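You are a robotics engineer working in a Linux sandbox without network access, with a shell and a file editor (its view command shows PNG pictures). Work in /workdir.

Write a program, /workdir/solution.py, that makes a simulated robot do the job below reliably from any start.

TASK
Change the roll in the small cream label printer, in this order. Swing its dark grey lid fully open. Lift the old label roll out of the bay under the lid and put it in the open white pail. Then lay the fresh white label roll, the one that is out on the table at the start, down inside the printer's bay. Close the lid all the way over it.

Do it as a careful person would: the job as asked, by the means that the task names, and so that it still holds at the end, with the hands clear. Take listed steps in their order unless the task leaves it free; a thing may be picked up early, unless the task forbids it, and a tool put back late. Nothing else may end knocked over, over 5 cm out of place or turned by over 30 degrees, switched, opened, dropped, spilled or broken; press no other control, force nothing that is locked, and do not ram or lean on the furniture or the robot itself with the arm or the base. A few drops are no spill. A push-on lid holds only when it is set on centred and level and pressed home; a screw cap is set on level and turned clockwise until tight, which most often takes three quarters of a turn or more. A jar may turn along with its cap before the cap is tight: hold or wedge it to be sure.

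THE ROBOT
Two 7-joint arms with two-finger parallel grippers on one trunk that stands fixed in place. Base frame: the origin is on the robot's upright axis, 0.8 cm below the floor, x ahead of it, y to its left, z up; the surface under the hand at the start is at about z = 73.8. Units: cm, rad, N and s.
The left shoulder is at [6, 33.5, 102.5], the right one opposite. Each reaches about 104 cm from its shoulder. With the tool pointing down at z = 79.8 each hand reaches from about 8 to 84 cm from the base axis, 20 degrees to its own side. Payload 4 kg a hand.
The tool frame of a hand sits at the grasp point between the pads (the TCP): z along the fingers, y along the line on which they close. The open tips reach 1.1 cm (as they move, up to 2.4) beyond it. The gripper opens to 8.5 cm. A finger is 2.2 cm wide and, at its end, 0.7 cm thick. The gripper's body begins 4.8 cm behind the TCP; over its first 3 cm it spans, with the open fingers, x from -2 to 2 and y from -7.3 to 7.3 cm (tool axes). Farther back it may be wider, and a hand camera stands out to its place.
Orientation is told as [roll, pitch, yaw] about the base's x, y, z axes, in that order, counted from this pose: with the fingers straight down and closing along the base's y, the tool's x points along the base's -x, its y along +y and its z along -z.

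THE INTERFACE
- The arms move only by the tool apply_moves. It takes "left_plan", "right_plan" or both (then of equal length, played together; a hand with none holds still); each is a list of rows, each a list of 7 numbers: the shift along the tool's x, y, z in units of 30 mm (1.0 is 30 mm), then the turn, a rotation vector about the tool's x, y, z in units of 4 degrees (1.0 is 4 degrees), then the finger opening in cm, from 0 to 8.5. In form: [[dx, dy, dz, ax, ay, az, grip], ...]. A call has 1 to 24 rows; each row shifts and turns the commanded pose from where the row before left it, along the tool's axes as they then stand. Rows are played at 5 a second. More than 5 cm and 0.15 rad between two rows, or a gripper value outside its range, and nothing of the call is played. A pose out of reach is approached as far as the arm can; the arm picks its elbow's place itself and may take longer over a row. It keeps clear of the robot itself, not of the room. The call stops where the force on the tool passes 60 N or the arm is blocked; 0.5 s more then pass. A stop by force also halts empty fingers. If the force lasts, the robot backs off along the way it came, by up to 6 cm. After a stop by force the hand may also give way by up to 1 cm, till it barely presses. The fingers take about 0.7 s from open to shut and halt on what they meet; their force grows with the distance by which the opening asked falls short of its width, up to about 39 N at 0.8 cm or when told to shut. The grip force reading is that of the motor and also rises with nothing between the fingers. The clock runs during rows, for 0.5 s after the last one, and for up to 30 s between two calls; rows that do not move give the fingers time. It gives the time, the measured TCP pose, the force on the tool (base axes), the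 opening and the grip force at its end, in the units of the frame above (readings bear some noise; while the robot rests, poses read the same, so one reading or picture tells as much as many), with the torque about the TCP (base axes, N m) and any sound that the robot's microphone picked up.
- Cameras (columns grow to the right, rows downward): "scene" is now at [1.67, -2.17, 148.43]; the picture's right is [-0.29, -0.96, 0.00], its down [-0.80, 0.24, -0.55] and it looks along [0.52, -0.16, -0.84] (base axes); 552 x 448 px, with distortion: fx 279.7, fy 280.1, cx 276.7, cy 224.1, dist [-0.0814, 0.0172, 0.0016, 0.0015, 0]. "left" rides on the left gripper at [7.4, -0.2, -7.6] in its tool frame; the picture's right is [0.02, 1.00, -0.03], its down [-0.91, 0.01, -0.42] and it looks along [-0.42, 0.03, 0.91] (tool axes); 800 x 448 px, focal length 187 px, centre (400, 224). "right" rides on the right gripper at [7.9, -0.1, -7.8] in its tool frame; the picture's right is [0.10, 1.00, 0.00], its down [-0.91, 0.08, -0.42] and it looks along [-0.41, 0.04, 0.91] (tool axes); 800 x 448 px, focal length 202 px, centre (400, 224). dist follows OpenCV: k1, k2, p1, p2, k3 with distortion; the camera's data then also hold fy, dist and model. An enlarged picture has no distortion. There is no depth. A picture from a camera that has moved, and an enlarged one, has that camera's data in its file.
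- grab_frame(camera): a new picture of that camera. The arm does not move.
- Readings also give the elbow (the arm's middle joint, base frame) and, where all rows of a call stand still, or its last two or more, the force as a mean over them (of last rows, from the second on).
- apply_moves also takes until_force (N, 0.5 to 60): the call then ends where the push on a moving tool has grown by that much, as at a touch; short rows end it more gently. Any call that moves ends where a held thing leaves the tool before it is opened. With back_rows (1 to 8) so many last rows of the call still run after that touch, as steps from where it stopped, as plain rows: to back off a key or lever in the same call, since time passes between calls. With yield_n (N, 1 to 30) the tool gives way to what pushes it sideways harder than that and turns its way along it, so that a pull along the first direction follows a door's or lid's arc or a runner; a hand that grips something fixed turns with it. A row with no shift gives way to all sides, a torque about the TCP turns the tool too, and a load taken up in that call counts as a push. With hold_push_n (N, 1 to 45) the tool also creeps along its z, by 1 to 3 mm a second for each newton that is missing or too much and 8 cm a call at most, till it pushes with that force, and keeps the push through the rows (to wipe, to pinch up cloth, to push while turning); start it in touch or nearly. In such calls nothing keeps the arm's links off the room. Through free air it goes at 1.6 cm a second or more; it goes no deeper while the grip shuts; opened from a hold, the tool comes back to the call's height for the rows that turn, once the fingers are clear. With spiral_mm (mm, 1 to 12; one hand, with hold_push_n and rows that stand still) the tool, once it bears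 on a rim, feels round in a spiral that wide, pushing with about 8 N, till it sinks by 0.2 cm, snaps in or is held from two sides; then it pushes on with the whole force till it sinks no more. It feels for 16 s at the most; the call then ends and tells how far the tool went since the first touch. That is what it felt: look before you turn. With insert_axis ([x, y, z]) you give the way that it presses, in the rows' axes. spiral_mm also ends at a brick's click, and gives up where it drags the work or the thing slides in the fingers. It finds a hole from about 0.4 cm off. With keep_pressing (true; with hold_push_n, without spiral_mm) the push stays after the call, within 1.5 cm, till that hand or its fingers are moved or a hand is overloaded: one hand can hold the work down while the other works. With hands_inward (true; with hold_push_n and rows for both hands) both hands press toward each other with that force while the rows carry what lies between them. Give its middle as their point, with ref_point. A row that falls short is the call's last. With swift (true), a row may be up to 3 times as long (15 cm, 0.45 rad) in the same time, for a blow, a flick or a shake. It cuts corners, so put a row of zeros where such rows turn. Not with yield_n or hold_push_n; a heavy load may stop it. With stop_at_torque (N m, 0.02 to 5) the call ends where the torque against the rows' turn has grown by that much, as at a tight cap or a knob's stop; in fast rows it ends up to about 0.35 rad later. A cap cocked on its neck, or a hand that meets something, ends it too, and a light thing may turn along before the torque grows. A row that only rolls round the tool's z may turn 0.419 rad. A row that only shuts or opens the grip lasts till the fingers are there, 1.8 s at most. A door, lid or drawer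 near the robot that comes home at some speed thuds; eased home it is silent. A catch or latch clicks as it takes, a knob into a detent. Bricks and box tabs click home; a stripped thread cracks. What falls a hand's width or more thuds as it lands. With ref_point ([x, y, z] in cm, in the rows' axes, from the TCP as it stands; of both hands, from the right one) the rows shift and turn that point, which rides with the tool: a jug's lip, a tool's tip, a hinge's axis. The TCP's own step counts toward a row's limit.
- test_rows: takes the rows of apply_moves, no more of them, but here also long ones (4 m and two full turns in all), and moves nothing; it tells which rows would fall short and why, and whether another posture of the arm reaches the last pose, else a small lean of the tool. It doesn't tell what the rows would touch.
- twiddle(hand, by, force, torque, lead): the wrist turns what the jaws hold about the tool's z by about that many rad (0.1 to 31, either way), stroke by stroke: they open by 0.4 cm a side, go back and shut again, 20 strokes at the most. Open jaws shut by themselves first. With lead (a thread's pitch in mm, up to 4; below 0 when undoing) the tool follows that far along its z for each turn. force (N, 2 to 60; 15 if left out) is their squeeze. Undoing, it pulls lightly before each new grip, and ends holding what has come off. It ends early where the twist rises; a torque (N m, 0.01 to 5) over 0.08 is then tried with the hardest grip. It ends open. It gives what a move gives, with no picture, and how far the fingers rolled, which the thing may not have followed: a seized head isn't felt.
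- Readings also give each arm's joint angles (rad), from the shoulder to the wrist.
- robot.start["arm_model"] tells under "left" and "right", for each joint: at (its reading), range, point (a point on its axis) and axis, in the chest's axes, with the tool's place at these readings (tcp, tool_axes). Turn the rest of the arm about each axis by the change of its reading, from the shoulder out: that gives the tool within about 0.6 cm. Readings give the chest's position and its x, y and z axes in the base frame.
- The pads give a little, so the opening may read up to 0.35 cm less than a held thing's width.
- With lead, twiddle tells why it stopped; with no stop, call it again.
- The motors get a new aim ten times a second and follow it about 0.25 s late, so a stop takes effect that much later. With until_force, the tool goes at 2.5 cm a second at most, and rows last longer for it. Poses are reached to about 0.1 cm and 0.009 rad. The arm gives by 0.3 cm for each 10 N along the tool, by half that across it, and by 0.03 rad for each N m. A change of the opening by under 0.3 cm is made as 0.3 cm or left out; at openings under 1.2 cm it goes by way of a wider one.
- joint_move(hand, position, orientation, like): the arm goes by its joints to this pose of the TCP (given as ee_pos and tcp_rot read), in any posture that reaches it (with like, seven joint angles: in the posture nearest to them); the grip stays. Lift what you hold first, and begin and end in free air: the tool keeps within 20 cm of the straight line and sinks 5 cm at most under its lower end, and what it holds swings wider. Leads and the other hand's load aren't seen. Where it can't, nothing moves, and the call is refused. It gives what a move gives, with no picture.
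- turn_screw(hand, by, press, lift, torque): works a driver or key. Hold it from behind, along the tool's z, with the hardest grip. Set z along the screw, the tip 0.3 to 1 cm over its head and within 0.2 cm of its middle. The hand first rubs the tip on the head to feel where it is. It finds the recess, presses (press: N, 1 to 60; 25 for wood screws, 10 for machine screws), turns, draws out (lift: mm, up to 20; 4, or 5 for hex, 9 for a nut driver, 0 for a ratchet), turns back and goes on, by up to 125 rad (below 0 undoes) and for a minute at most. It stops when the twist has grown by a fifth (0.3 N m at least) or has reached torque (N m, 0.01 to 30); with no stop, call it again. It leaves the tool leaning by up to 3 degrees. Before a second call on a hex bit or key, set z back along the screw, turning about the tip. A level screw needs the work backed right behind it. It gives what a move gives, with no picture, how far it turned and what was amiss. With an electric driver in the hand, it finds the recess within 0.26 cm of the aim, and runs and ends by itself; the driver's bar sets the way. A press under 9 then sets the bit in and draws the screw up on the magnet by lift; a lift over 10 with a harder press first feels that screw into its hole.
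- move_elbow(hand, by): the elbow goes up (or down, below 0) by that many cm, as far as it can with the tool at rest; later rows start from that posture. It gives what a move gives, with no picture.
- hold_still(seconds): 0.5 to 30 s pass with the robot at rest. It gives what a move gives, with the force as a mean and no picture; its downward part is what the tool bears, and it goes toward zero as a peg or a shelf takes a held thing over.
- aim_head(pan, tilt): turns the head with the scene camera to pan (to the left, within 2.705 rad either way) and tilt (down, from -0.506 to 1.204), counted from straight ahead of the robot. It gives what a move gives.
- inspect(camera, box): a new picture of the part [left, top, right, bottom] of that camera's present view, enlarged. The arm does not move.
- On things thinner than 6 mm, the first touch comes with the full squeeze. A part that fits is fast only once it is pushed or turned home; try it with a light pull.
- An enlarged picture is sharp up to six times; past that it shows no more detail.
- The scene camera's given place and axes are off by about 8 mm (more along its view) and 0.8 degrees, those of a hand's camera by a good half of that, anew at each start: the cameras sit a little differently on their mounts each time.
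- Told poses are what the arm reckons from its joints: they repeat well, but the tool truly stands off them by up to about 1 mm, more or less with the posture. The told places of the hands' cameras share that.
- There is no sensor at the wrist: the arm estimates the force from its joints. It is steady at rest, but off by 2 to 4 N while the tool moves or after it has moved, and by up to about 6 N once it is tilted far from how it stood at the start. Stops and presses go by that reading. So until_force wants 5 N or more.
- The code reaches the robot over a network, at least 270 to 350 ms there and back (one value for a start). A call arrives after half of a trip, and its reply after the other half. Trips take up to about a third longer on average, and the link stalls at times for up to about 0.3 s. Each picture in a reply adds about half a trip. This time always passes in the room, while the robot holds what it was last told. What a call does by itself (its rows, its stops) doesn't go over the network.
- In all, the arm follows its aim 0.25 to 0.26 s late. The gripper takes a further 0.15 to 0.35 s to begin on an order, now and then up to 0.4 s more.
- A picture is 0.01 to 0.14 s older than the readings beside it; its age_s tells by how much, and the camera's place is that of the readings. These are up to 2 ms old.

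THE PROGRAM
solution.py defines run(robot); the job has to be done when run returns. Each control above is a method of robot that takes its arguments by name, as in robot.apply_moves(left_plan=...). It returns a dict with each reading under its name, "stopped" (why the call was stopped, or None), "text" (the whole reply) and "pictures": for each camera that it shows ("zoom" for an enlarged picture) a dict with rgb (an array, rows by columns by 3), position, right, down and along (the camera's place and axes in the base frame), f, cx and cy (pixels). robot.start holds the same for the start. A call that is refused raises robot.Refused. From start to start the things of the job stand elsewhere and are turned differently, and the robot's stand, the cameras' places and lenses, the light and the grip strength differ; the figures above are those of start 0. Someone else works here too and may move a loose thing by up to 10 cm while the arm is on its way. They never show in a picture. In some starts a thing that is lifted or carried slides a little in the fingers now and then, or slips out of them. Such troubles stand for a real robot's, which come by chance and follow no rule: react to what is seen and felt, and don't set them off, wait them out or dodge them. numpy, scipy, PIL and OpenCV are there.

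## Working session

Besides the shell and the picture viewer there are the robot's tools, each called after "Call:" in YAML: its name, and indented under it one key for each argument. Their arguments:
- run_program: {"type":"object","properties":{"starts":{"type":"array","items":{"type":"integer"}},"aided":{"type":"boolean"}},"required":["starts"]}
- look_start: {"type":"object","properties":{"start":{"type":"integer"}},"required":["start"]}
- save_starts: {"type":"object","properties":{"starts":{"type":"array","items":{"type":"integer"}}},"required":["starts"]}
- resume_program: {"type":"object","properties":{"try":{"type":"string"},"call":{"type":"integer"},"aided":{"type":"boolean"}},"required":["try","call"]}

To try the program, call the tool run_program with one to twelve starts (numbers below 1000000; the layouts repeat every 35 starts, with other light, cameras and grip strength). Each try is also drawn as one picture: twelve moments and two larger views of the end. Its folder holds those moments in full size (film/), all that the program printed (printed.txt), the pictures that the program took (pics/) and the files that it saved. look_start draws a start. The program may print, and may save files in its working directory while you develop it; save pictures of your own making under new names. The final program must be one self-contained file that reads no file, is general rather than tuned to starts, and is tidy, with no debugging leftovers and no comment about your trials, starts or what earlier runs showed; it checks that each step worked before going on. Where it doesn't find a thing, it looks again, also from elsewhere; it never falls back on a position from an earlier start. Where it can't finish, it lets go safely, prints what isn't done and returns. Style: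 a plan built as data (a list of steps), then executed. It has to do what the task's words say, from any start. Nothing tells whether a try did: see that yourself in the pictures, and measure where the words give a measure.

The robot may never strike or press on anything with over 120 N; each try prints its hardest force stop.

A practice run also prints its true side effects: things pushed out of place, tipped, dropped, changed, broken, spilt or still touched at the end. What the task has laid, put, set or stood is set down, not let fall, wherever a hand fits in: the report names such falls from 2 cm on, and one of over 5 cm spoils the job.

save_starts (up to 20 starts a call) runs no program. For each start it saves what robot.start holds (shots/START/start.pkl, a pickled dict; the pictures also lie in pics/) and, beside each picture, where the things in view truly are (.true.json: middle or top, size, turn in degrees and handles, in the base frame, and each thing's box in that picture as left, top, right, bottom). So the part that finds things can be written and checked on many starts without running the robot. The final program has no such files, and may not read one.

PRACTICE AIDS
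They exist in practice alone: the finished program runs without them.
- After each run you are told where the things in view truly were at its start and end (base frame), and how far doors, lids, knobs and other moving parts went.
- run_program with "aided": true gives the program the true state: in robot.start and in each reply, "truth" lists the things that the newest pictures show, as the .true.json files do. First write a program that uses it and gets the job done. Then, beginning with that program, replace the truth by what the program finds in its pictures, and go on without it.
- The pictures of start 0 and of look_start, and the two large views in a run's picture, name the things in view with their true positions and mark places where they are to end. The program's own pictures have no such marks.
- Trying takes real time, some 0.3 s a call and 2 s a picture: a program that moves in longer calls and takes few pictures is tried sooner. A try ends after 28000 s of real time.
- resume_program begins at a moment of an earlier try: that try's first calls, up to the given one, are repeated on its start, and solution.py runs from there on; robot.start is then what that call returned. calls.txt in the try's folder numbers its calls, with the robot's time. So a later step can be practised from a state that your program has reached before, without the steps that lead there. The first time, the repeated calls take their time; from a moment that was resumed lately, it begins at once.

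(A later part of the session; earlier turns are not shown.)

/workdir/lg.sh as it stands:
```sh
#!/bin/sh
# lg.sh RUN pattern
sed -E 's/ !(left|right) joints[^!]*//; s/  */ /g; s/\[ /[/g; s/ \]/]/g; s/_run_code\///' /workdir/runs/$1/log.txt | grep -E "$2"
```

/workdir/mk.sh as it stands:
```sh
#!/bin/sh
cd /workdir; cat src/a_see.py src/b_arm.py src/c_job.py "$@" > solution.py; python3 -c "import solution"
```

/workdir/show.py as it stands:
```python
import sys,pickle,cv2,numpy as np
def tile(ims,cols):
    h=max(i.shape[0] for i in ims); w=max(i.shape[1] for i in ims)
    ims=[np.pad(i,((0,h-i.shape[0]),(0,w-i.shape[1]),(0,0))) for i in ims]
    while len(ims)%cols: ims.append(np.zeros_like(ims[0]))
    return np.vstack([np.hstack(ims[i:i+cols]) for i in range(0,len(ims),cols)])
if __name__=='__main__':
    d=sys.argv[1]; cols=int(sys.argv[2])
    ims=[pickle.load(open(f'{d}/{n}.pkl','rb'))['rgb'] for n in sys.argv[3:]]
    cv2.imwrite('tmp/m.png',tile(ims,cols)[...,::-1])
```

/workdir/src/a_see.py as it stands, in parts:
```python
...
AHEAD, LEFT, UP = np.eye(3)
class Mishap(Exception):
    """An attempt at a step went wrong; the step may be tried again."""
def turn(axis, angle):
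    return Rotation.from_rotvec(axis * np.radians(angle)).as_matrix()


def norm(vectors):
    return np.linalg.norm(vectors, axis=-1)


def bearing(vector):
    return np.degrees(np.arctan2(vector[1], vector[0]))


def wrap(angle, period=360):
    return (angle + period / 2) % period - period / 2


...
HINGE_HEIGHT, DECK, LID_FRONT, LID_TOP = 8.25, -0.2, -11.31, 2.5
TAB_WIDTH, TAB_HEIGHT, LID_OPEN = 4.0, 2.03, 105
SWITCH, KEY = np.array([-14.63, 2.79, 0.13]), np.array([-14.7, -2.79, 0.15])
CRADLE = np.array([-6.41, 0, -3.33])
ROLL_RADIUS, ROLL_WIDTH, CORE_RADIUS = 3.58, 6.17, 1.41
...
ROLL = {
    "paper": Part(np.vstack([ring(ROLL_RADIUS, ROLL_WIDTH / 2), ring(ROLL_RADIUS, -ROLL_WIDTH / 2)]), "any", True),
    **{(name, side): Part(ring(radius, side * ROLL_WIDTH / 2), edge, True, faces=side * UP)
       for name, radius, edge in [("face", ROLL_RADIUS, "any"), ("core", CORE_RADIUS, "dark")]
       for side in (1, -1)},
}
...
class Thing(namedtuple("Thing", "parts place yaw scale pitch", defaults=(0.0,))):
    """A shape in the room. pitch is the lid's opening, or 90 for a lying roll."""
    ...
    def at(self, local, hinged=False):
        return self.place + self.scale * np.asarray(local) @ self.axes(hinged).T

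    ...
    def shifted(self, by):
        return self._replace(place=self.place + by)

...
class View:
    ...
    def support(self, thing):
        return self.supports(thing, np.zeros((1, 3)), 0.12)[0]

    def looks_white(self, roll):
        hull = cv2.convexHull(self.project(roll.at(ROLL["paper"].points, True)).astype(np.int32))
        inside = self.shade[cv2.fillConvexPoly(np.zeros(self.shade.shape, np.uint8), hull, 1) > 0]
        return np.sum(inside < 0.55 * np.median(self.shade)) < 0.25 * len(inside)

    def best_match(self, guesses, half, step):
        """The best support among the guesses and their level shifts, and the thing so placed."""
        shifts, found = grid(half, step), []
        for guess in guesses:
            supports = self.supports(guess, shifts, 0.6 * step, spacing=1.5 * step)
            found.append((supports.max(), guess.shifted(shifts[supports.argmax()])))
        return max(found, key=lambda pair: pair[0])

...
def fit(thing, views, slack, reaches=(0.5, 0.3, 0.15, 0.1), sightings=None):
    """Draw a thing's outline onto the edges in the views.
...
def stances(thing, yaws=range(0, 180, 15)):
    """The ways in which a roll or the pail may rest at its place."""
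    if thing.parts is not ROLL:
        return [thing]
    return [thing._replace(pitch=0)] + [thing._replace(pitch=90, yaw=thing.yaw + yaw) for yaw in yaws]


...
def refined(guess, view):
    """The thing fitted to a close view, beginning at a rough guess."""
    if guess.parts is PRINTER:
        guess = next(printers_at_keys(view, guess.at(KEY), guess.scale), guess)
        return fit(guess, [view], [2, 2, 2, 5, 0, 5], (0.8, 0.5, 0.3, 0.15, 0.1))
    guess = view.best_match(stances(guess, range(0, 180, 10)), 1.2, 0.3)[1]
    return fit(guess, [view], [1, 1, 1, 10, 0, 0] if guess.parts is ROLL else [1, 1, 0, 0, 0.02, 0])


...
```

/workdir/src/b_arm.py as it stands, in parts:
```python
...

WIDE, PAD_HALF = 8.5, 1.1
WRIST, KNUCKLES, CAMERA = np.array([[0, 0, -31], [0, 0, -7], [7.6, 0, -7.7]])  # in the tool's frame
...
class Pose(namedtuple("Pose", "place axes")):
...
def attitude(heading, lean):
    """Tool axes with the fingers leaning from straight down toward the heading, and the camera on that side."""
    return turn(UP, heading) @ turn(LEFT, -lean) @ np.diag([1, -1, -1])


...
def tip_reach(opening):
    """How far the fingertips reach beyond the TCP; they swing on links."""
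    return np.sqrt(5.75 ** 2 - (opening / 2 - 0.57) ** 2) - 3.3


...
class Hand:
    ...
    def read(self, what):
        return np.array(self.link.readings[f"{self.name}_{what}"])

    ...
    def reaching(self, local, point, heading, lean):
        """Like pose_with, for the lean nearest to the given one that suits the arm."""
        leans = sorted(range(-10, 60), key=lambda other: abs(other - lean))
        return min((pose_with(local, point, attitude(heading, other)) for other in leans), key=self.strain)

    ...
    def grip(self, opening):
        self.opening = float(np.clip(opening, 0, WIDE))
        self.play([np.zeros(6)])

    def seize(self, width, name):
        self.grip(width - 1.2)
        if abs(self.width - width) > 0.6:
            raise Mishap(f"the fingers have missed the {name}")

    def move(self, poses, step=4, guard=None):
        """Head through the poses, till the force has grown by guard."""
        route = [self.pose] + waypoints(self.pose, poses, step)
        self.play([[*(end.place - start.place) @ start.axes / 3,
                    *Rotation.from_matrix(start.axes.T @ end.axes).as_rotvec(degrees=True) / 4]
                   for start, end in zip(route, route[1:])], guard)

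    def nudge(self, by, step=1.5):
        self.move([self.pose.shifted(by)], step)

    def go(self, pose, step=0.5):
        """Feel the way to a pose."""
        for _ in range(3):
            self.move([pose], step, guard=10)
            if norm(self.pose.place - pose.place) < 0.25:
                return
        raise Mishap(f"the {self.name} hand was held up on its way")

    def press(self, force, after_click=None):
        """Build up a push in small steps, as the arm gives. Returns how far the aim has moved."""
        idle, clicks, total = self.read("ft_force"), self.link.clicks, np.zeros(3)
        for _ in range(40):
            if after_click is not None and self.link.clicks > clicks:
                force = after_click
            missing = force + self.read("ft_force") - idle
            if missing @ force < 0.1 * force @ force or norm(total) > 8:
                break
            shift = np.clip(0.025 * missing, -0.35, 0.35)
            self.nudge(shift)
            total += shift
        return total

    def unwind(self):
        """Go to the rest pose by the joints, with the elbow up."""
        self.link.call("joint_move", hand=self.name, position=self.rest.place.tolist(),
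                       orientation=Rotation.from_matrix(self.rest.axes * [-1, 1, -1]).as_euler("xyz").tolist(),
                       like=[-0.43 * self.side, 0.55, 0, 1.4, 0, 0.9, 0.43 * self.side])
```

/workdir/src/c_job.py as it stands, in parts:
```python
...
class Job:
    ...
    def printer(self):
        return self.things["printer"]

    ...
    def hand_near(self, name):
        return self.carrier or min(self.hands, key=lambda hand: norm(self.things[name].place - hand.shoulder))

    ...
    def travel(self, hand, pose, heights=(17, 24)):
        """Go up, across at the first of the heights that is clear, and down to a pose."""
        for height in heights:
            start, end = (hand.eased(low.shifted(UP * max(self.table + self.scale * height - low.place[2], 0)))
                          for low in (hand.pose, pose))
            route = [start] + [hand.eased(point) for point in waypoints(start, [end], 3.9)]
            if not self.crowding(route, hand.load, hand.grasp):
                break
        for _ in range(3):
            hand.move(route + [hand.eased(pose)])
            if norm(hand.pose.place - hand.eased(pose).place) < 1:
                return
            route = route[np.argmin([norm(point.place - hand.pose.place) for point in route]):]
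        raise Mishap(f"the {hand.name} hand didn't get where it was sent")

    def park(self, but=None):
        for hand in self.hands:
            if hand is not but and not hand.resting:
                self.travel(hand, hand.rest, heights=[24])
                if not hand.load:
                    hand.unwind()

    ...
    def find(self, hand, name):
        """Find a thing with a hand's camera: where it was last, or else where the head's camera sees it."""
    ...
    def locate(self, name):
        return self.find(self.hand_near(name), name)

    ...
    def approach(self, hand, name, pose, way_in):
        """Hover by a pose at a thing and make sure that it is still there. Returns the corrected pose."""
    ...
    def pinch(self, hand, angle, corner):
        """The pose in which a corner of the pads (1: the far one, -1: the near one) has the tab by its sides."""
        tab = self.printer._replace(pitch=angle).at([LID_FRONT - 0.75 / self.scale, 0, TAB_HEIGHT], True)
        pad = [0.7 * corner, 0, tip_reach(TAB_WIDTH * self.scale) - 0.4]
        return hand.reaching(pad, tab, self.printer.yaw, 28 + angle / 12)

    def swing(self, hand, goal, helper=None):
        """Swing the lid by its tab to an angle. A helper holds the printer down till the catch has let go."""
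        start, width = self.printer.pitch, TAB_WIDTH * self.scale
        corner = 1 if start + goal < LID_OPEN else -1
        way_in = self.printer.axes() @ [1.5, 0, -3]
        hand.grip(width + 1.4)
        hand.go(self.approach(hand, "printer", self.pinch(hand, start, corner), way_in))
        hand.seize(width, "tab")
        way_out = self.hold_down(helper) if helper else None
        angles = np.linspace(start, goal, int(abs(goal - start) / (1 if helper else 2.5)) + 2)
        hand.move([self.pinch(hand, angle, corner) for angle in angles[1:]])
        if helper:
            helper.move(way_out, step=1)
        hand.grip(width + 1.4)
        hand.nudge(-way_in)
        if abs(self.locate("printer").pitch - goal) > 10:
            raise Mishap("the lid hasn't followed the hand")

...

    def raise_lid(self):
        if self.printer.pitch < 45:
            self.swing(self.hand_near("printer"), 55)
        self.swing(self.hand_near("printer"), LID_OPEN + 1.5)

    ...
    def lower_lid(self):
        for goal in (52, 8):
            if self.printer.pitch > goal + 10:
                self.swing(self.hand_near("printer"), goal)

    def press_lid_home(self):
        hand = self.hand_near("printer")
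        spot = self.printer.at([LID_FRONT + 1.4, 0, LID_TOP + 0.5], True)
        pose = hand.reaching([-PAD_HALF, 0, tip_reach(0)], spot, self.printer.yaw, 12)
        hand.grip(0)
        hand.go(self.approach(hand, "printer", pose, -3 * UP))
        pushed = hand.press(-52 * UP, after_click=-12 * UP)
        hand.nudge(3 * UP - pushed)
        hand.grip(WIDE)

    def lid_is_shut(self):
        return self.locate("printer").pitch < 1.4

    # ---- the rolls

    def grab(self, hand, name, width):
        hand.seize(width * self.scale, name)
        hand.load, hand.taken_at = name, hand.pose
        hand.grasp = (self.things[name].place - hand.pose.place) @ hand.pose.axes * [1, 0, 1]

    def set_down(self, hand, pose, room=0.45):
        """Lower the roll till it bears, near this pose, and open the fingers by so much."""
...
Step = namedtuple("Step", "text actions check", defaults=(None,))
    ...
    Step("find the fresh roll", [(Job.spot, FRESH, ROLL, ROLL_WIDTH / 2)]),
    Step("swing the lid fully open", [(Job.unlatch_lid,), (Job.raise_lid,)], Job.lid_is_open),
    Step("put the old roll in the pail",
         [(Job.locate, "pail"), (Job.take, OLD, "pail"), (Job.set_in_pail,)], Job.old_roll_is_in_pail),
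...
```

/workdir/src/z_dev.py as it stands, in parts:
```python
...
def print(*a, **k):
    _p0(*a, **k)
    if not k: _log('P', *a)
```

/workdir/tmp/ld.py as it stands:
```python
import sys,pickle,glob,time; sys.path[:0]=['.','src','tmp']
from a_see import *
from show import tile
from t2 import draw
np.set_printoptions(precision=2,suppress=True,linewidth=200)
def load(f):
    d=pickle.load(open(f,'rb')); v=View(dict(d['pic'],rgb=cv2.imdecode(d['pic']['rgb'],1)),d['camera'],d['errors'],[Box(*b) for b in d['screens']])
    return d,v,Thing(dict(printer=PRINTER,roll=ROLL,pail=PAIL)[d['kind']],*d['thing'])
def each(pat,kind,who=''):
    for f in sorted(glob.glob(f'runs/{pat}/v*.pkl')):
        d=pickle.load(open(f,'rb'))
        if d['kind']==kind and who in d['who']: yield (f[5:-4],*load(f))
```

View /workdir/tmp/m.png

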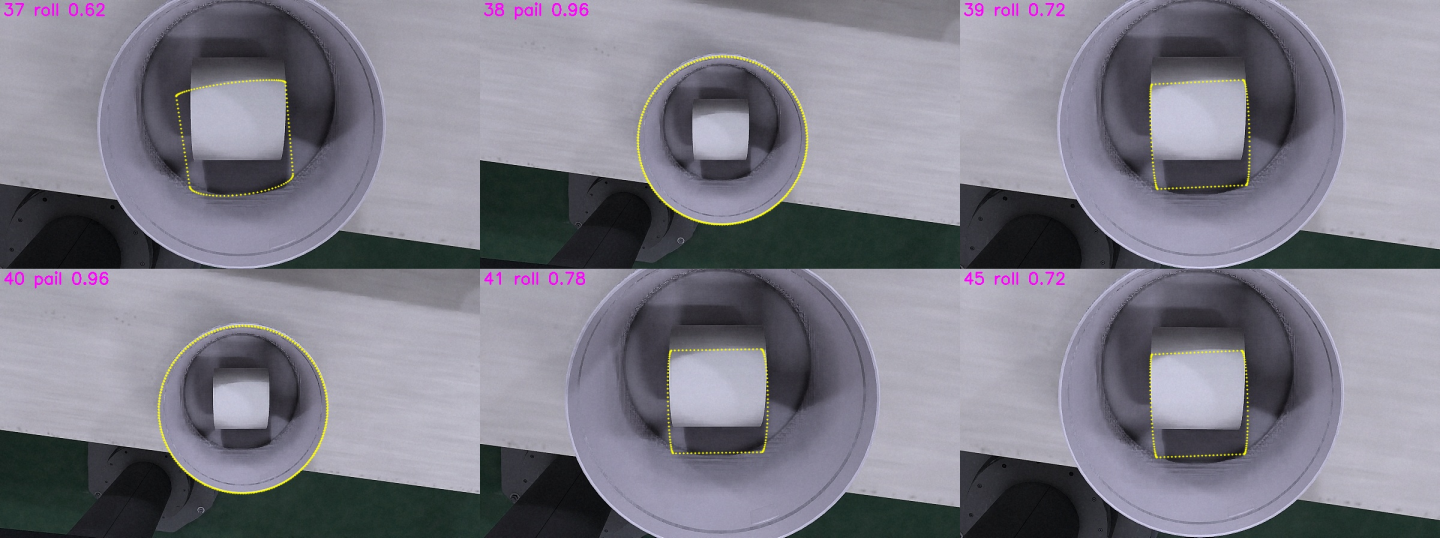

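```bash
cd /workdir && cat > tmp/t6.py <<'EOF'
from ld import *
for n,d,v,t in each('01[01]*','roll','seen_in'):
    X=[x for x in d['truth'] if x['name']=='label roll']
    x=min(X,key=lambda x:norm(t.place-x['centre']))
    tr=Thing(ROLL,np.array(x['centre']),x['yaw']+90,t.scale,90)
    f=fit(tr,[v],[1,1,1,10,0,0],(0.3,.15,.1))
    t0=time.time()
    b=v.best_match(stances(tr.shifted(np.array([-1.5,.3,0])),range(0,180,10)),3,0.3)
    print(n,'was %.2f'%d['sup'],'true %.2f'%v.support(tr),'fit %.2f'%v.support(f),f.place-tr.place,v.looks_white(f),'wide %.2f'%b[0],b[1].place-tr.place,wrap(b[1].yaw-tr.yaw,180),'%.1fs'%(time.time()-t0))
EOF
python3 tmp/t6.py
```

```text
011_start15/v037 was 0.62 true 0.85 fit 0.86 [0.05 0.07 0.19] True wide 0.86 [0. 0. 0.] 0.0 0.1s
011_start15/v039 was 0.72 true 0.87 fit 0.89 [0.03 0.06 0.2 ] True wide 0.87 [0. 0. 0.] 0.0 0.1s
011_start15/v045 was 0.72 true 0.88 fit 0.87 [0.02 0.06 0.21] True wide 0.86 [0. 0. 0.] 0.0 0.1s
011_start15/v054 was 0.93 true 0.95 fit 0.93 [-0.13  0.01  0.46] True wide 0.96 [0. 0. 0.] 0.0 0.1s
011_start17/v031 was 0.69 true 0.67 fit 0.86 [0.21 0.12 0.21] True wide 0.86 [0.3 0.  0. ] 0.0 0.1s
011_start17/v040 was 0.90 true 0.72 fit 0.90 [-0.34  0.15  0.63] True wide 0.96 [0.  0.3 0. ] 0.0 0.1s
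011_start19/v033 was 0.91 true 0.90 fit 0.90 [ 0.03 -0.04  0.24] True wide 0.92 [0. 0. 0.] 0.0 0.1s
011_start19/v042 was 0.95 true 0.94 fit 0.95 [-0.02  0.02  0.31] True wide 0.99 [ 0. -0.  0.] 0.0 0.1s
```

```bash
cd /workdir && python3 - <<'EOF'
import re
def sub(f, a, b):
    s = open(f).read(); assert s.count(a) == 1, (f, a, s.count(a)); open(f, 'w').write(s.replace(a, b))
def between(f, a, b, new):
    s = open(f).read(); i = s.index(a); j = s.index(b, i); open(f, 'w').write(s[:i] + new + s[j:])
open('tmp/ed.py','w').write('''
def sub(f, a, b):
    f = dict(a='src/a_see.py', b='src/b_arm.py', c='src/c_job.py').get(f, f)
    s = open(f).read(); assert s.count(a) == 1, (f, a, s.count(a)); open(f, 'w').write(s.replace(a, b))
def between(f, a, b, new):
    f = dict(a='src/a_see.py', b='src/b_arm.py', c='src/c_job.py').get(f, f)
    s = open(f).read(); i = s.index(a); j = s.index(b, i); open(f, 'w').write(s[:i] + new + s[j:])
''')
A, B, C = 'src/a_see.py', 'src/b_arm.py', 'src/c_job.py'
sub(A, "stances(guess, range(0, 180, 10)), 1.2, 0.3)", "stances(guess, range(0, 180, 10)), 3, 0.3)")
sub(B, "WIDE, PAD_HALF = 8.5, 1.1", "WIDE, PAD_HALF, TIP_THICKNESS = 8.5, 1.1, 0.7")
between(B, "    def press(self", "    def unwind", '''    def press(self, force):
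        """Push down till the force is reached, aiming a little inward, since the arm gives outward."""
        outward = turn(UP, bearing(self.pose.place - self.shoulder)) @ AHEAD
        self.move([self.pose.shifted(-8 * UP - 1.4 * outward)], step=0.35, guard=force)

    def progress(self, route):
        """The index of the route's pose that the hand is nearest to."""
        return int(np.argmin([norm(pose.place - self.pose.place) for pose in route]))

''')
sub(C, "route = route[np.argmin([norm(point.place - hand.pose.place) for point in route]):]", "route = route[hand.progress(route):]")
between(C, "    def swing(self", "    def raise_lid", '''    def swing(self, goal):
        """Swing the lid by its tab to an angle."""
        hand, start, width = self.hand_near("printer"), self.printer.pitch, TAB_WIDTH * self.scale
        corner = 1 if start + goal < LID_OPEN else -1
        way_in = self.printer.axes() @ [1.5, 0, -3]
        self.park(but=hand)
        hand.grip(width + 1.4)
        hand.go(self.approach(hand, "printer", self.pinch(hand, start, corner), way_in))
        hand.seize(width, "tab")
        angles = np.linspace(start, goal, int(abs(goal - start) / 2.5) + 2)
        hand.move([self.pinch(hand, angle, corner) for angle in angles[1:]])
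        hand.grip(width + 1.4)
        hand.nudge(-way_in)
        if abs(self.locate("printer").pitch - goal) > 10:
            raise Mishap("the lid hasn't followed the hand")

    def prying(self, hand, roll, tilt):
        """The pose with one fingertip on the deck under the tab, rolled onto its edge and tilted by so much."""
        axes = attitude(0, 90 - tilt) @ turn(UP, hand.side * (90 - roll))
        back, left, up = axes @ np.transpose([[x, hand.side * (WIDE / 2 + y), tip_reach(WIDE)]
                                              for x in (-PAD_HALF, PAD_HALF) for y in (0, TIP_THICKNESS)])
        tip = self.printer.axes() @ [back.max() + 0.1, left.mean(), up.min()]
        return Pose(self.printer.at([LID_FRONT, BETWEEN_KEYS, DECK]) - tip, self.printer.axes() @ axes)

    def unlatch_lid(self, last_tilt):
        """Twist a fingertip between the deck and the tab; a pull on a stiff catch would lift the printer."""
        if self.printer.pitch > LID_LATCHED:
            return
        hand = next(hand for hand in self.hands if hand is not self.hand_near("pail"))
        stroke = [(roll, 26 - roll / 9) for roll in range(0, 73, 9)] + [(72, last_tilt)]
        way_in = self.printer.axes() @ [3, 0, -5]
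        self.park(but=hand)
        hand.grip(WIDE)
        first = self.approach(hand, "printer", self.prying(hand, *stroke[0]), way_in)
        route = [first.shifted(self.printer.axes() @ [back, 0, 0.4]) for back in (-1.8, 0)]
        route += [self.prying(hand, *angles) for angles in stroke[1:]]
        hand.go(route[0])
        hand.move(route[1:2], step=0.3, guard=10)
        hand.move(route[2:], step=0.3, guard=30)
        hand.move(route[hand.progress(route)::-1] + [first.shifted(-way_in)], step=0.8)
        self.find(hand, "printer")

''')
sub(C, 'self.swing(self.hand_near("printer"), 55)', 'self.swing(55)')
sub(C, 'self.swing(self.hand_near("printer"), LID_OPEN + 1.5)', 'self.swing(LID_OPEN + 1.5)')
sub(C, 'self.swing(self.hand_near("printer"), goal)', 'self.swing(goal)')
sub(C, '''    def raise_lid(self):
''', '''    def raise_lid(self):
        if self.printer.pitch <= LID_LATCHED:
            raise Mishap("the catch hasn't let go")
''')
between(C, "    def press_lid_home", "    # ---- the rolls", '''    def press_lid_home(self):
        """Press on the lid's front, harder each time, till its catch clicks."""
        hand, clicks = self.hand_near("printer"), self.link.clicks
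        spot = self.printer.at([LID_FRONT + 0.9, 0, LID_TOP + 0.5], True)
        pose = hand.reaching([-PAD_HALF, 0, tip_reach(0)], spot, self.printer.yaw, 12)
        hand.grip(0)
        hand.go(self.approach(hand, "printer", pose, -3 * UP))
        for force in (15, 30, 44, 57):
            if self.link.clicks == clicks:
                hand.press(force)
        hand.nudge(5 * UP)
        hand.grip(WIDE)

    def lid_is_shut(self):
        return self.locate("printer").pitch <= LID_LATCHED

''')
sub(C, '''    Step("swing the lid fully open", [(Job.unlatch_lid,), (Job.raise_lid,)], Job.lid_is_open),''',
'''    Step("swing the lid fully open",
         [(Job.locate, "printer"), (Job.unlatch_lid, 16), (Job.unlatch_lid, 6), (Job.raise_lid,)], Job.lid_is_open),''')
sub(A, "TAB_WIDTH, TAB_HEIGHT, LID_OPEN = 4.0, 2.03, 105\n", "TAB_WIDTH, TAB_HEIGHT, LID_OPEN, LID_LATCHED = 4.0, 2.03, 105, 1.4\n")
sub(A, "CRADLE = np.array", "BETWEEN_KEYS = 0.2\nCRADLE = np.array")
EOF
./mk.sh src/z_dev.py; python3 -c "
import pickle; d=pickle.load(open('/workdir/shots/0/start.pkl','rb')); print([j['range'] for j in d['arm_model']['left']['joints']] if 'joints' in d['arm_model']['left'] else str(d['arm_model']['left'])[:900])"
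```

```text
{'at': [0.00244, 0.14451, -0.38275, 1.33273, 0.05376, 1.67464, 2.766], 'range': [[-3.05433, 3.05433], [-2.19911, 2.19911], [-3.05433, 3.05433], [0.03491, 2.53073], [-3.05433, 3.05433], [-2.04204, 2.04204], [-3.05433, 3.05433]], 'point': [[6.0, 33.0, -12.84], [6.0, 33.54, 0.0], [9.03, 34.17, 20.82], [11.82, 33.57, 41.67], [30.87, 25.37, 43.86], [40.66, 21.49, 44.96], [40.65, 21.47, 28.22]], 'axis': [[0.0, 0.0, -1.0], [0.0024, 1.0, 0.0], [0.1439, -0.0003, 0.9896], [0.3717, 0.9268, -0.0538], [0.9252, -0.3651, 0.1035], [0.3671, 0.9302, -0.0003], [-0.0001, -0.0002, -1.0]], 'slides': [False, False, False, False, False, False, False], 'tcp': [40.65, 21.46, 14.01], 'tool_axes': [[-1.0, 0.0003, 0.0001], [0.0003, 1.0, -0.0002], [-0.0001, -0.0002, -1.0]]}
```

Call:
run_program:
  starts: [4,7,32,14,10,16]
  aided: true

```text
start 4: the program ran to its end; ended at 425 s after 214 calls; force stops 0; side effects: none; picture: runs/018_start4/film.png
truly, at the start (base frame, cm): printer lid middle [72.8, -1.7, 88.9], turned to -0.0 degrees (shut 0.0, open 105.0); small pail middle [31.8, -29.1, 85.4], turned -27.0 degrees; label roll middle [28.6, 16.1, 81.5], turned 85.0 degrees; print key middle [63.3, -3.5, 87.0], slid to -0.0 (shut 0.0, open 0.3); printer switch middle [64.0, 2.3, 87.0], turned to -12.0 degrees (shut -12.0, open 12.0)
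truly, at the end (base frame, cm): printer lid middle [72.9, -1.7, 88.9], turned to -0.0 degrees (shut 0.0, open 105.0); label roll middle [32.6, -28.9, 82.4], turned -175.0 degrees; small pail middle [31.8, -29.1, 85.4], turned -27.0 degrees; label roll middle [72.7, -1.6, 83.5], turned 173.0 degrees; printer roll bay top [72.9, -1.7, 79.7], turned -97.0 degrees; sealer arm middle [81.8, -47.5, 98.4], turned to -22.0 degrees (shut -22.0, open 0.0); bag sealer middle [65.6, -44.9, 83.8], turned -96.0 degrees
truly, parts that move: printer lid turns from 0 (shut) to 105 (open) degrees: -0 at the start, -0 to 105 on the way, -0 at the end; print key slides from 0 (shut) to 3 (open) mm: -0 at the start, -0 to -0 on the way, -0 at the end; printer switch turns from -12 (shut) to 12 (open) degrees: -12 at the start, -12 to -12 on the way, -12 at the end; sealer arm turns from -22 (shut) to 0 (open) degrees: -22 at the start, -22 to -22 on the way, -22 at the end
Trying to put the old roll in the pail: it doesn't look done.
Trying to put the old roll in the pail: the old roll lies in the pail.
The roll is changed.

start 7: the program ran to its end; ended at 367 s after 192 calls; force stops 0; side effects: none; picture: runs/018_start7/film.png
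truly, at the start (base frame, cm): printer lid middle [74.8, 16.8, 80.6], turned to -0.0 degrees (shut 0.0, open 105.0); small pail middle [44.2, -18.0, 77.5], turned 39.0 degrees; label roll middle [60.4, 37.1, 74.0], turned 147.0 degrees; printer switch middle [66.3, 18.5, 79.0], turned to -12.0 degrees (shut -12.0, open 12.0); print key middle [66.8, 13.3, 79.0], slid to -0.0 (shut 0.0, open 0.3)
truly, at the end (base frame, cm): printer lid middle [75.1, 16.9, 80.6], turned to -0.0 degrees (shut 0.0, open 105.0); label roll middle [44.8, -17.8, 74.9], turned -169.0 degrees; small pail middle [44.2, -17.9, 77.5], turned 39.0 degrees; printer roll bay top [75.1, 16.9, 72.4], turned -84.0 degrees
truly, parts that move: printer lid turns from 0 (shut) to 105 (open) degrees: -0 at the start, -0 to 105 on the way, -0 at the end; printer switch turns from -12 (shut) to 12 (open) degrees: -12 at the start, -12 to -12 on the way, -12 at the end; print key slides from 0 (shut) to 3 (open) mm: -0 at the start, -0 to -0 on the way, -0 at the end; sealer arm turns from -22 (shut) to 0 (open) degrees: -22 at the start, -22 to -22 on the way, -22 at the end
The roll is changed.

start 32: the program ran to its end; ended at 390 s after 191 calls; force stops 0; side effects: none; picture: runs/018_start32/film.png
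truly, at the start (base frame, cm): printer lid middle [76.6, 13.5, 90.6], turned to -0.0 degrees (shut 0.0, open 105.0); small pail middle [42.8, -21.8, 87.1], turned -118.0 degrees; label roll middle [33.0, 18.0, 83.2], turned 54.0 degrees; printer switch middle [67.0, 15.4, 88.8], turned to -12.0 degrees (shut -12.0, open 12.0); print key middle [67.6, 9.6, 88.8], slid to -0.0 (shut 0.0, open 0.3); label printer middle [71.1, 12.9, 84.2], turned -84.0 degrees
truly, at the end (base frame, cm): printer lid middle [76.7, 13.8, 90.6], turned to -0.0 degrees (shut 0.0, open 105.0); label roll middle [43.2, -21.7, 84.2], turned -171.0 degrees; small pail middle [42.8, -21.8, 87.1], turned -118.0 degrees; printer roll bay top [76.7, 13.8, 81.4], turned -83.0 degrees
truly, parts that move: printer lid turns from 0 (shut) to 105 (open) degrees: -0 at the start, -0 to 105 on the way, -0 at the end; printer switch turns from -12 (shut) to 12 (open) degrees: -12 at the start, -12 to -12 on the way, -12 at the end; print key slides from 0 (shut) to 3 (open) mm: -0 at the start, -0 to -0 on the way, -0 at the end; sealer arm turns from -22 (shut) to 0 (open) degrees: -22 at the start, -22 to -22 on the way, -22 at the end
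The roll is changed.

start 14: the program ran to its end; ended at 373 s after 193 calls; force stops 0; side effects: none; picture: runs/018_start14/film.png
truly, at the start (base frame, cm): printer lid middle [71.4, 9.1, 92.1], turned to -0.0 degrees (shut 0.0, open 105.0); small pail middle [33.6, -7.5, 88.6], turned 170.0 degrees; label roll middle [54.4, 22.2, 84.6], turned 78.0 degrees; printer switch middle [61.9, 11.6, 90.2], turned to -12.0 degrees (shut -12.0, open 12.0); print key middle [62.1, 5.7, 90.3], slid to -0.0 (shut 0.0, open 0.3); label printer middle [65.8, 8.8, 85.6], turned -87.0 degrees
truly, at the end (base frame, cm): printer lid middle [71.7, 9.2, 92.1], turned to -0.0 degrees (shut 0.0, open 105.0); label roll middle [34.2, -7.2, 85.5], turned -158.0 degrees; small pail middle [33.6, -7.4, 88.6], turned 170.0 degrees; printer roll bay top [71.7, 9.2, 82.8], turned -87.0 degrees; sealer arm middle [87.7, -35.5, 101.8], turned to -22.0 degrees (shut -22.0, open 0.0)
truly, parts that move: printer lid turns from 0 (shut) to 105 (open) degrees: -0 at the start, -0 to 105 on the way, -0 at the end; printer switch turns from -12 (shut) to 12 (open) degrees: -12 at the start, -12 to -12 on the way, -12 at the end; print key slides from 0 (shut) to 3 (open) mm: -0 at the start, -0 to -0 on the way, -0 at the end; sealer arm turns from -22 (shut) to 0 (open) degrees: -22 at the start, -22 to -22 on the way, -22 at the end
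The roll is changed.

start 10: the program ran to its end; ended at 408 s after 198 calls; force stops 0; side effects: none; picture: runs/018_start10/film.png
truly, at the start (base frame, cm): printer lid middle [77.8, -1.8, 92.3], turned to -0.0 degrees (shut 0.0, open 105.0); small pail middle [37.7, -50.0, 88.7], turned -8.0 degrees; label roll middle [45.1, 20.1, 84.7], turned -39.0 degrees; printer switch middle [68.7, 2.2, 90.4], turned to -12.0 degrees (shut -12.0, open 12.0); print key middle [68.0, -3.8, 90.4], slid to -0.0 (shut 0.0, open 0.3)
truly, at the end (base frame, cm): printer lid middle [78.0, -2.1, 92.3], turned to -0.0 degrees (shut 0.0, open 105.0); label roll middle [38.5, -50.2, 85.6], turned 166.0 degrees; small pail middle [37.7, -50.0, 88.7], turned -8.0 degrees; label roll middle [77.7, -2.1, 86.8], turned -6.0 degrees; printer roll bay top [78.0, -2.1, 82.9], turned -96.0 degrees; sealer arm middle [87.2, -48.8, 102.0], turned to -22.0 degrees (shut -22.0, open 0.0); bag sealer middle [70.5, -46.2, 87.1], turned -96.0 degrees
truly, parts that move: printer lid turns from 0 (shut) to 105 (open) degrees: -0 at the start, -0 to 105 on the way, -0 at the end; printer switch turns from -12 (shut) to 12 (open) degrees: -12 at the start, -12 to -12 on the way, -12 at the end; print key slides from 0 (shut) to 3 (open) mm: -0 at the start, -0 to -0 on the way, -0 at the end; sealer arm turns from -22 (shut) to 0 (open) degrees: -22 at the start, -22 to -22 on the way, -22 at the end
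The roll is changed.

start 16: the program ran to its end; ended at 373 s after 193 calls; force stops 0; side effects: none; picture: runs/018_start16/film.png
truly, at the start (base frame, cm): printer lid middle [69.9, 12.6, 82.6], turned to -0.0 degrees (shut 0.0, open 105.0); small pail middle [35.0, -36.6, 79.4], turned 104.0 degrees; label roll middle [36.0, 13.6, 75.9], turned -166.0 degrees; printer switch middle [61.1, 14.3, 80.9], turned to -12.0 degrees (shut -12.0, open 12.0); print key middle [61.7, 9.0, 81.0], slid to -0.0 (shut 0.0, open 0.3); label printer middle [64.9, 12.0, 76.8], turned -83.0 degrees
truly, at the end (base frame, cm): printer lid middle [70.0, 12.8, 82.6], turned to -0.0 degrees (shut 0.0, open 105.0); label roll middle [35.6, -36.6, 76.7], turned 177.0 degrees; small pail middle [35.0, -36.6, 79.4], turned 104.0 degrees; printer roll bay top [70.0, 12.8, 74.2], turned -84.0 degrees
truly, parts that move: printer lid turns from 0 (shut) to 105 (open) degrees: -0 at the start, -0 to 105 on the way, -0 at the end; printer switch turns from -12 (shut) to 12 (open) degrees: -12 at the start, -12 to -12 on the way, -12 at the end; print key slides from 0 (shut) to 3 (open) mm: -0 at the start, -0 to -0 on the way, -0 at the end; sealer arm turns from -22 (shut) to 0 (open) degrees: -22 at the start, -22 to -22 on the way, -22 at the end
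The roll is changed.
```

```bash
cd /workdir; for s in 4 7 32 14 10 16; do echo == $s; ./lg.sh 018_start$s 'V .*unlatch|M unlatch_lid |!heard|!stop|!row|press l|press r' | cut -c1-175; done
```

```text
== 4
96 V 18 unlatch_lid/approach/confirmed left printer sup 0.88 [78.6 -2.4 87.1] yaw -6.5 s 1.048 p -0.4 err [-0.27 -0.12 0.16] lid -0.0
103 M unlatch_lid l [67.6 -1.1 92.3] F [1 0 0] w 8.53 0 q [0.7 0.8 -0.1 1.8 2.2 0.8 -1.]
110 M unlatch_lid l [66.3 3.5 89.8] F [1 0 1] w 8.53 0 q [0.4 0.9 -0.4 2. 2.5 1.2 -2.3]
111 M unlatch_lid l [66.2 3.7 89.6] F [2 -2 0] w 8.53 0 q [0.4 1. -0.4 2. 2.5 1.3 -2.4]
117 M unlatch_lid l [65.2 -0.7 94.5] F [3 1 -1] w 8.53 0 q [0.7 0.7 -0.1 1.9 2.2 0.8 -1.]
118 M unlatch_lid l [64.6 -0.6 96.8] F [0 2 -2] w 8.53 0 q [0.7 0.7 -0.1 1.9 2.1 0.7 -1.]
220 M set_in_pail/set_down r [32.4 -28.9 86.1] F [0 -1 1] w 6.43 59 q [0.1 0.2 -0. 2.4 0. 0.4 -0.1] !stopped in row 12 (right hand): the force on the tool changed by as much a
291 M take/tip_over/set_down l [28.7 15.8 82.3] F [1 -1 0] w 7.48 59 q [1.3 0.7 0.4 2. 0.1 1. 0.6] !stopped in row 11 (left hand): the force on the tool changed by as much as 
329 M lay_in_bay/set_down l [71.1 -1.5 87.4] F [1 -1 0] w 6.43 60 q [0.8 1. 0.6 1. -0.5 1. -0.2] !stopped in row 8 (left hand): the force on the tool changed by as much as was
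331 M lay_in_bay/set_down l [71.1 -1.5 87.4] F [-1 1 1] w 6.43 59 q [0.8 1. 0.6 1. -0.5 1. -0.2] !stopped in row 5 (left hand): the force on the tool changed by as much as was
333 M lay_in_bay/set_down l [71.1 -1.5 87.4] F [0 -1 1] w 6.43 59 q [0.8 1. 0.6 1. -0.5 1. -0.2] !stopped in row 5 (left hand): the force on the tool changed by as much as was
409 M press_lid_home/press r [68.7 -1.3 92.5] F [-1 -2 2] w 0.0 49 q [0.5 0.9 -0. 0.9 0.2 1.2 -0.7] !stopped in row 12 (right hand): the force on the tool changed by as much a
412 M press_lid_home/press r [68.6 -1.3 92.1] F [0 -1 2] w 0.0 46 q [0.5 0.9 -0. 0.9 0.2 1.1 -0.7] !heard: click !stopped in row 12 (right hand): the force on the tool changed
== 7
91 V 18 unlatch_lid/approach/confirmed left printer sup 0.88 [80.1 17.4 78.9] yaw 5.9 s 0.948 p -0.1 err [-0.18 0.11 0.03] lid -0.0
97 M unlatch_lid l [70.1 16.6 84.1] F [-1 -2 0] w 8.53 0 q [0.6 0.9 0.2 2. 2.5 0.8 -1.6]
103 M unlatch_lid l [67.8 20.8 81.6] F [0 -1 1] w 8.53 0 q [0.3 1.1 -0.2 2.1 2.6 1.4 -2.7]
104 M unlatch_lid l [67.8 20.7 81.5] F [0 -2 1] w 8.53 0 q [0.3 1.1 -0.2 2.1 2.6 1.4 -2.7]
109 M unlatch_lid l [67.7 16.4 86.4] F [1 0 1] w 8.53 0 q [0.7 0.9 0.2 2.1 2.5 0.8 -1.6]
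111 M unlatch_lid l [67.2 16.4 88.7] F [0 -1 1] w 8.53 0 q [0.7 0.8 0.2 2.1 2.4 0.8 -1.5]
204 M set_in_pail/set_down r [44.7 -17.8 78.3] F [-2 -3 0] w 5.8 73 q [0.2 0.6 -0.2 2. 0.4 0.4 -0.5] !stopped in row 12 (right hand): the force on the tool changed by as much 
252 M take/tip_over/set_down l [57.4 36.8 74.6] F [1 -2 -1] w 6.68 69 q [0.1 1. -0.2 1.5 0.9 1. 0.6] !stopped in row 12 (left hand): the force on the tool changed by as much a
288 M lay_in_bay/set_down l [74. 16.8 79.4] F [0 -1 0] w 5.8 72 q [0.3 1. 0. 1.2 0.2 0.6 -0.5] !stopped in row 12 (left hand): the force on the tool changed by as much as was 
348 M press_lid_home/press l [71.6 16.7 84.3] F [0 -1 2] w 0.0 62 q [0.3 0.9 0. 1.1 0.1 0.9 -0.4] !stopped in row 11 (left hand): the force on the tool changed by as much as w
351 M press_lid_home/press l [71.6 16.7 84.3] F [-1 0 4] w 0.0 62 q [0.3 0.9 0. 1.1 0.1 0.9 -0.4] !stopped in row 9 (left hand): the force on the tool changed by as much as wa
355 M press_lid_home/press l [71.4 16.7 83.8] F [-1 0 4] w 0.0 62 q [0.3 0.9 0. 1.1 0.1 0.9 -0.4] !heard: click !stopped in row 14 (left hand): the force on the tool changed b
== 32
115 V 19 unlatch_lid/approach/confirmed left printer sup 0.86 [82.5 14.2 88.8] yaw 6.2 s 1.055 p 0.2 err [-0.16 -0.05 0.13] lid -0.0
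121 M unlatch_lid l [71.4 13.2 94.] F [-1 -2 2] w 8.52 0 q [0.6 0.7 0. 1.9 2.2 0.7 -1.1]
126 M unlatch_lid l [69.1 17.3 91.4] F [0 0 1] w 8.52 0 q [0.3 0.9 -0.3 2.1 2.4 1.2 -2.4]
127 M unlatch_lid l [69.1 17.3 91.4] F [1 -1 2] w 8.52 0 q [0.3 0.9 -0.3 2.1 2.5 1.2 -2.5]
133 M unlatch_lid l [69. 12.9 96.3] F [0 -1 1] w 8.52 0 q [0.6 0.6 0. 1.9 2.1 0.7 -1.]
134 M unlatch_lid l [68.4 12.8 98.6] F [0 -1 0] w 8.52 0 q [0.6 0.6 0. 1.9 2. 0.7 -1.]
229 M set_in_pail/set_down r [43.5 -21.6 87.1] F [-1 0 0] w 6.53 82 q [0.1 0.4 -0.2 2. 0.2 0.6 -0.3] !stopped in row 13 (right hand): the force on the tool changed by as much 
277 M take/tip_over/set_down l [33. 17.9 83.8] F [1 0 2] w 7.48 79 q [1.3 0.7 0.6 1.9 0. 1. 0.8] !stopped in row 11 (left hand): the force on the tool changed by as much as wa
314 M lay_in_bay/set_down l [75.1 13.6 88.2] F [1 1 0] w 6.53 83 q [0.7 1. 0.9 1.1 -0.7 1. -0.1] !stopped in row 12 (left hand): the force on the tool changed by as much as wa
375 M press_lid_home/press l [72.7 13.5 94.3] F [1 0 0] w 0.0 65 q [0.6 1. 0.8 0.9 -0.6 1.3 -0.1] !heard: click !stopped in row 13 (left hand): the force on the tool changed b
== 14
88 V 19 unlatch_lid/approach/confirmed left printer sup 0.93 [77.7 9.4 90.1] yaw 2.4 s 1.065 p -0.1 err [0.07 0.09 -0.01] lid -0.0
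95 M unlatch_lid l [66.4 9.2 95.2] F [2 1 0] w 8.53 0 q [0.6 0.7 -0.1 2. 2.1 0.8 -1.]
100 M unlatch_lid l [64.3 13.4 92.7] F [3 0 2] w 8.53 0 q [0.3 0.8 -0.4 2.2 2.4 1.3 -2.4]
101 M unlatch_lid l [64.3 13.4 92.6] F [2 1 1] w 8.53 0 q [0.3 0.8 -0.4 2.2 2.4 1.4 -2.5]
107 M unlatch_lid l [63.9 9. 97.6] F [3 0 0] w 8.53 0 q [0.6 0.6 -0.2 2. 2.1 0.8 -1.]
108 M unlatch_lid l [63.3 8.9 99.8] F [3 2 -2] w 8.53 0 q [0.6 0.5 -0.1 2. 2. 0.8 -0.9]
206 M set_in_pail/set_down r [34.3 -7.2 88.4] F [-1 0 3] w 6.6 86 q [0.4 0.4 -0.5 2. 0.4 0.7 -0.8] !stopped in row 12 (right hand): the force on the tool changed by as much as
256 M take/tip_over/set_down l [54.4 24.8 85.3] F [1 0 2] w 7.56 85 q [0.4 0.8 -0.2 1.4 0.7 1.3 0.7] !stopped in row 12 (left hand): the force on the tool changed by as much a
296 M lay_in_bay/set_down l [70.6 9.1 90.2] F [0 0 0] w 6.56 85 q [0.4 0.8 0. 1.2 0.2 0.9 -0.6] !stopped in row 12 (left hand): the force on the tool changed by as much as was
360 M press_lid_home/press l [67.7 9. 95.5] F [1 -1 3] w 0.0 75 q [0.4 0.8 0. 1. 0.1 1.2 -0.5] !heard: click !stopped in row 12 (left hand): the force on the tool changed by a
== 10
112 V 23 unlatch_lid/approach/confirmed left printer sup 0.86 [84. -2.4 90.3] yaw -6.3 s 1.078 p -0.0 err [-0.09 0.08 -0.02] lid -0.0
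118 M unlatch_lid l [72.7 -1. 95.4] F [-1 0 -3] w 8.51 0 q [0.5 0.8 -0.2 1.7 2.1 0.7 -0.8]
124 M unlatch_lid l [71.3 3.6 92.9] F [0 0 -2] w 8.51 0 q [0.3 0.9 -0.6 1.8 2.5 1.1 -2.2]
125 M unlatch_lid l [71.3 3.6 92.9] F [-2 0 -4] w 8.51 0 q [0.3 1. -0.6 1.9 2.5 1.2 -2.2]
131 M unlatch_lid l [70.2 -0.7 97.8] F [0 1 -4] w 8.51 0 q [0.5 0.7 -0.2 1.7 2.1 0.7 -0.7]
132 M unlatch_lid l [69.6 -0.6 100.1] F [-1 -1 -2] w 8.51 0 q [0.5 0.7 -0.2 1.7 2. 0.7 -0.7]
236 M set_in_pail/set_down r [38.6 -50.3 88.5] F [-1 3 0] w 6.62 49 q [-0.4 0.3 0.2 2.1 -0.1 0.6 0.4] !stopped in row 12 (right hand): the force on the tool changed by as much
287 M take/tip_over/set_down l [45. 19.8 85.5] F [-1 2 1] w 7.7 49 q [0.7 0.7 0. 1.7 0.5 1.2 0.6] !stopped in row 11 (left hand): the force on the tool changed by as much as w
324 M lay_in_bay/set_down l [76.6 -1.9 89.4] F [-1 0 0] w 6.62 49 q [0.6 1. 0.2 0.8 0.1 0.9 -0.5] !stopped in row 12 (left hand): the force on the tool changed by as much as w
395 M press_lid_home/press r [73.2 -1.6 95.7] F [-1 2 2] w 0.0 40 q [0.6 0.9 0. 0.9 0.3 1. -0.7] !heard: click !stopped in row 13 (right hand): the force on the tool changed b
== 16
91 V 21 unlatch_lid/approach/confirmed left printer sup 0.91 [75.4 13.3 80.9] yaw 6.7 s 0.966 p 0.0 err [-0.09 -0.03 0.04] lid -0.0
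98 M unlatch_lid l [65.3 12.3 86.1] F [-1 1 -2] w 8.51 0 q [0.7 0.9 0.1 2. 2.3 0.9 -1.4]
103 M unlatch_lid l [62.9 16.4 83.5] F [0 -1 0] w 8.51 0 q [0.4 1. -0.2 2.2 2.4 1.4 -2.7]
105 M unlatch_lid l [62.9 16.4 83.5] F [-1 2 -2] w 8.51 0 q [0.5 1.1 -0.2 2.2 2.4 1.5 -2.7]
110 M unlatch_lid l [62.9 12.1 88.4] F [-1 0 -1] w 8.51 0 q [0.8 0.8 0.1 2.1 2.2 0.9 -1.4]
112 M unlatch_lid l [62.2 11.9 90.7] F [-2 1 -2] w 8.51 0 q [0.8 0.7 0.1 2.1 2.2 0.9 -1.3]
210 M set_in_pail/set_down r [35.6 -36.6 79.9] F [-2 -1 1] w 5.95 69 q [-0.2 0.4 -0. 2.4 0.1 0.2 -0.] !stopped in row 12 (right hand): the force on the tool changed by as much
259 M take/tip_over/set_down l [36. 13.2 76.4] F [0 0 1] w 6.88 69 q [1. 0.9 0.1 1.7 0.3 1. 0.5] !stopped in row 12 (left hand): the force on the tool changed by as much as wa
296 M lay_in_bay/set_down l [68.7 12.5 81.] F [-2 1 -1] w 5.95 69 q [0.6 0.9 0.3 1.4 -0.2 0.6 -0.4] !stopped in row 12 (left hand): the force on the tool changed by as much as
359 M press_lid_home/press l [66.4 12.6 85.9] F [-1 2 1] w 0.0 58 q [0.5 0.8 0.3 1.3 -0.2 0.9 -0.3] !heard: click !stopped in row 11 (left hand): the force on the tool changed
```

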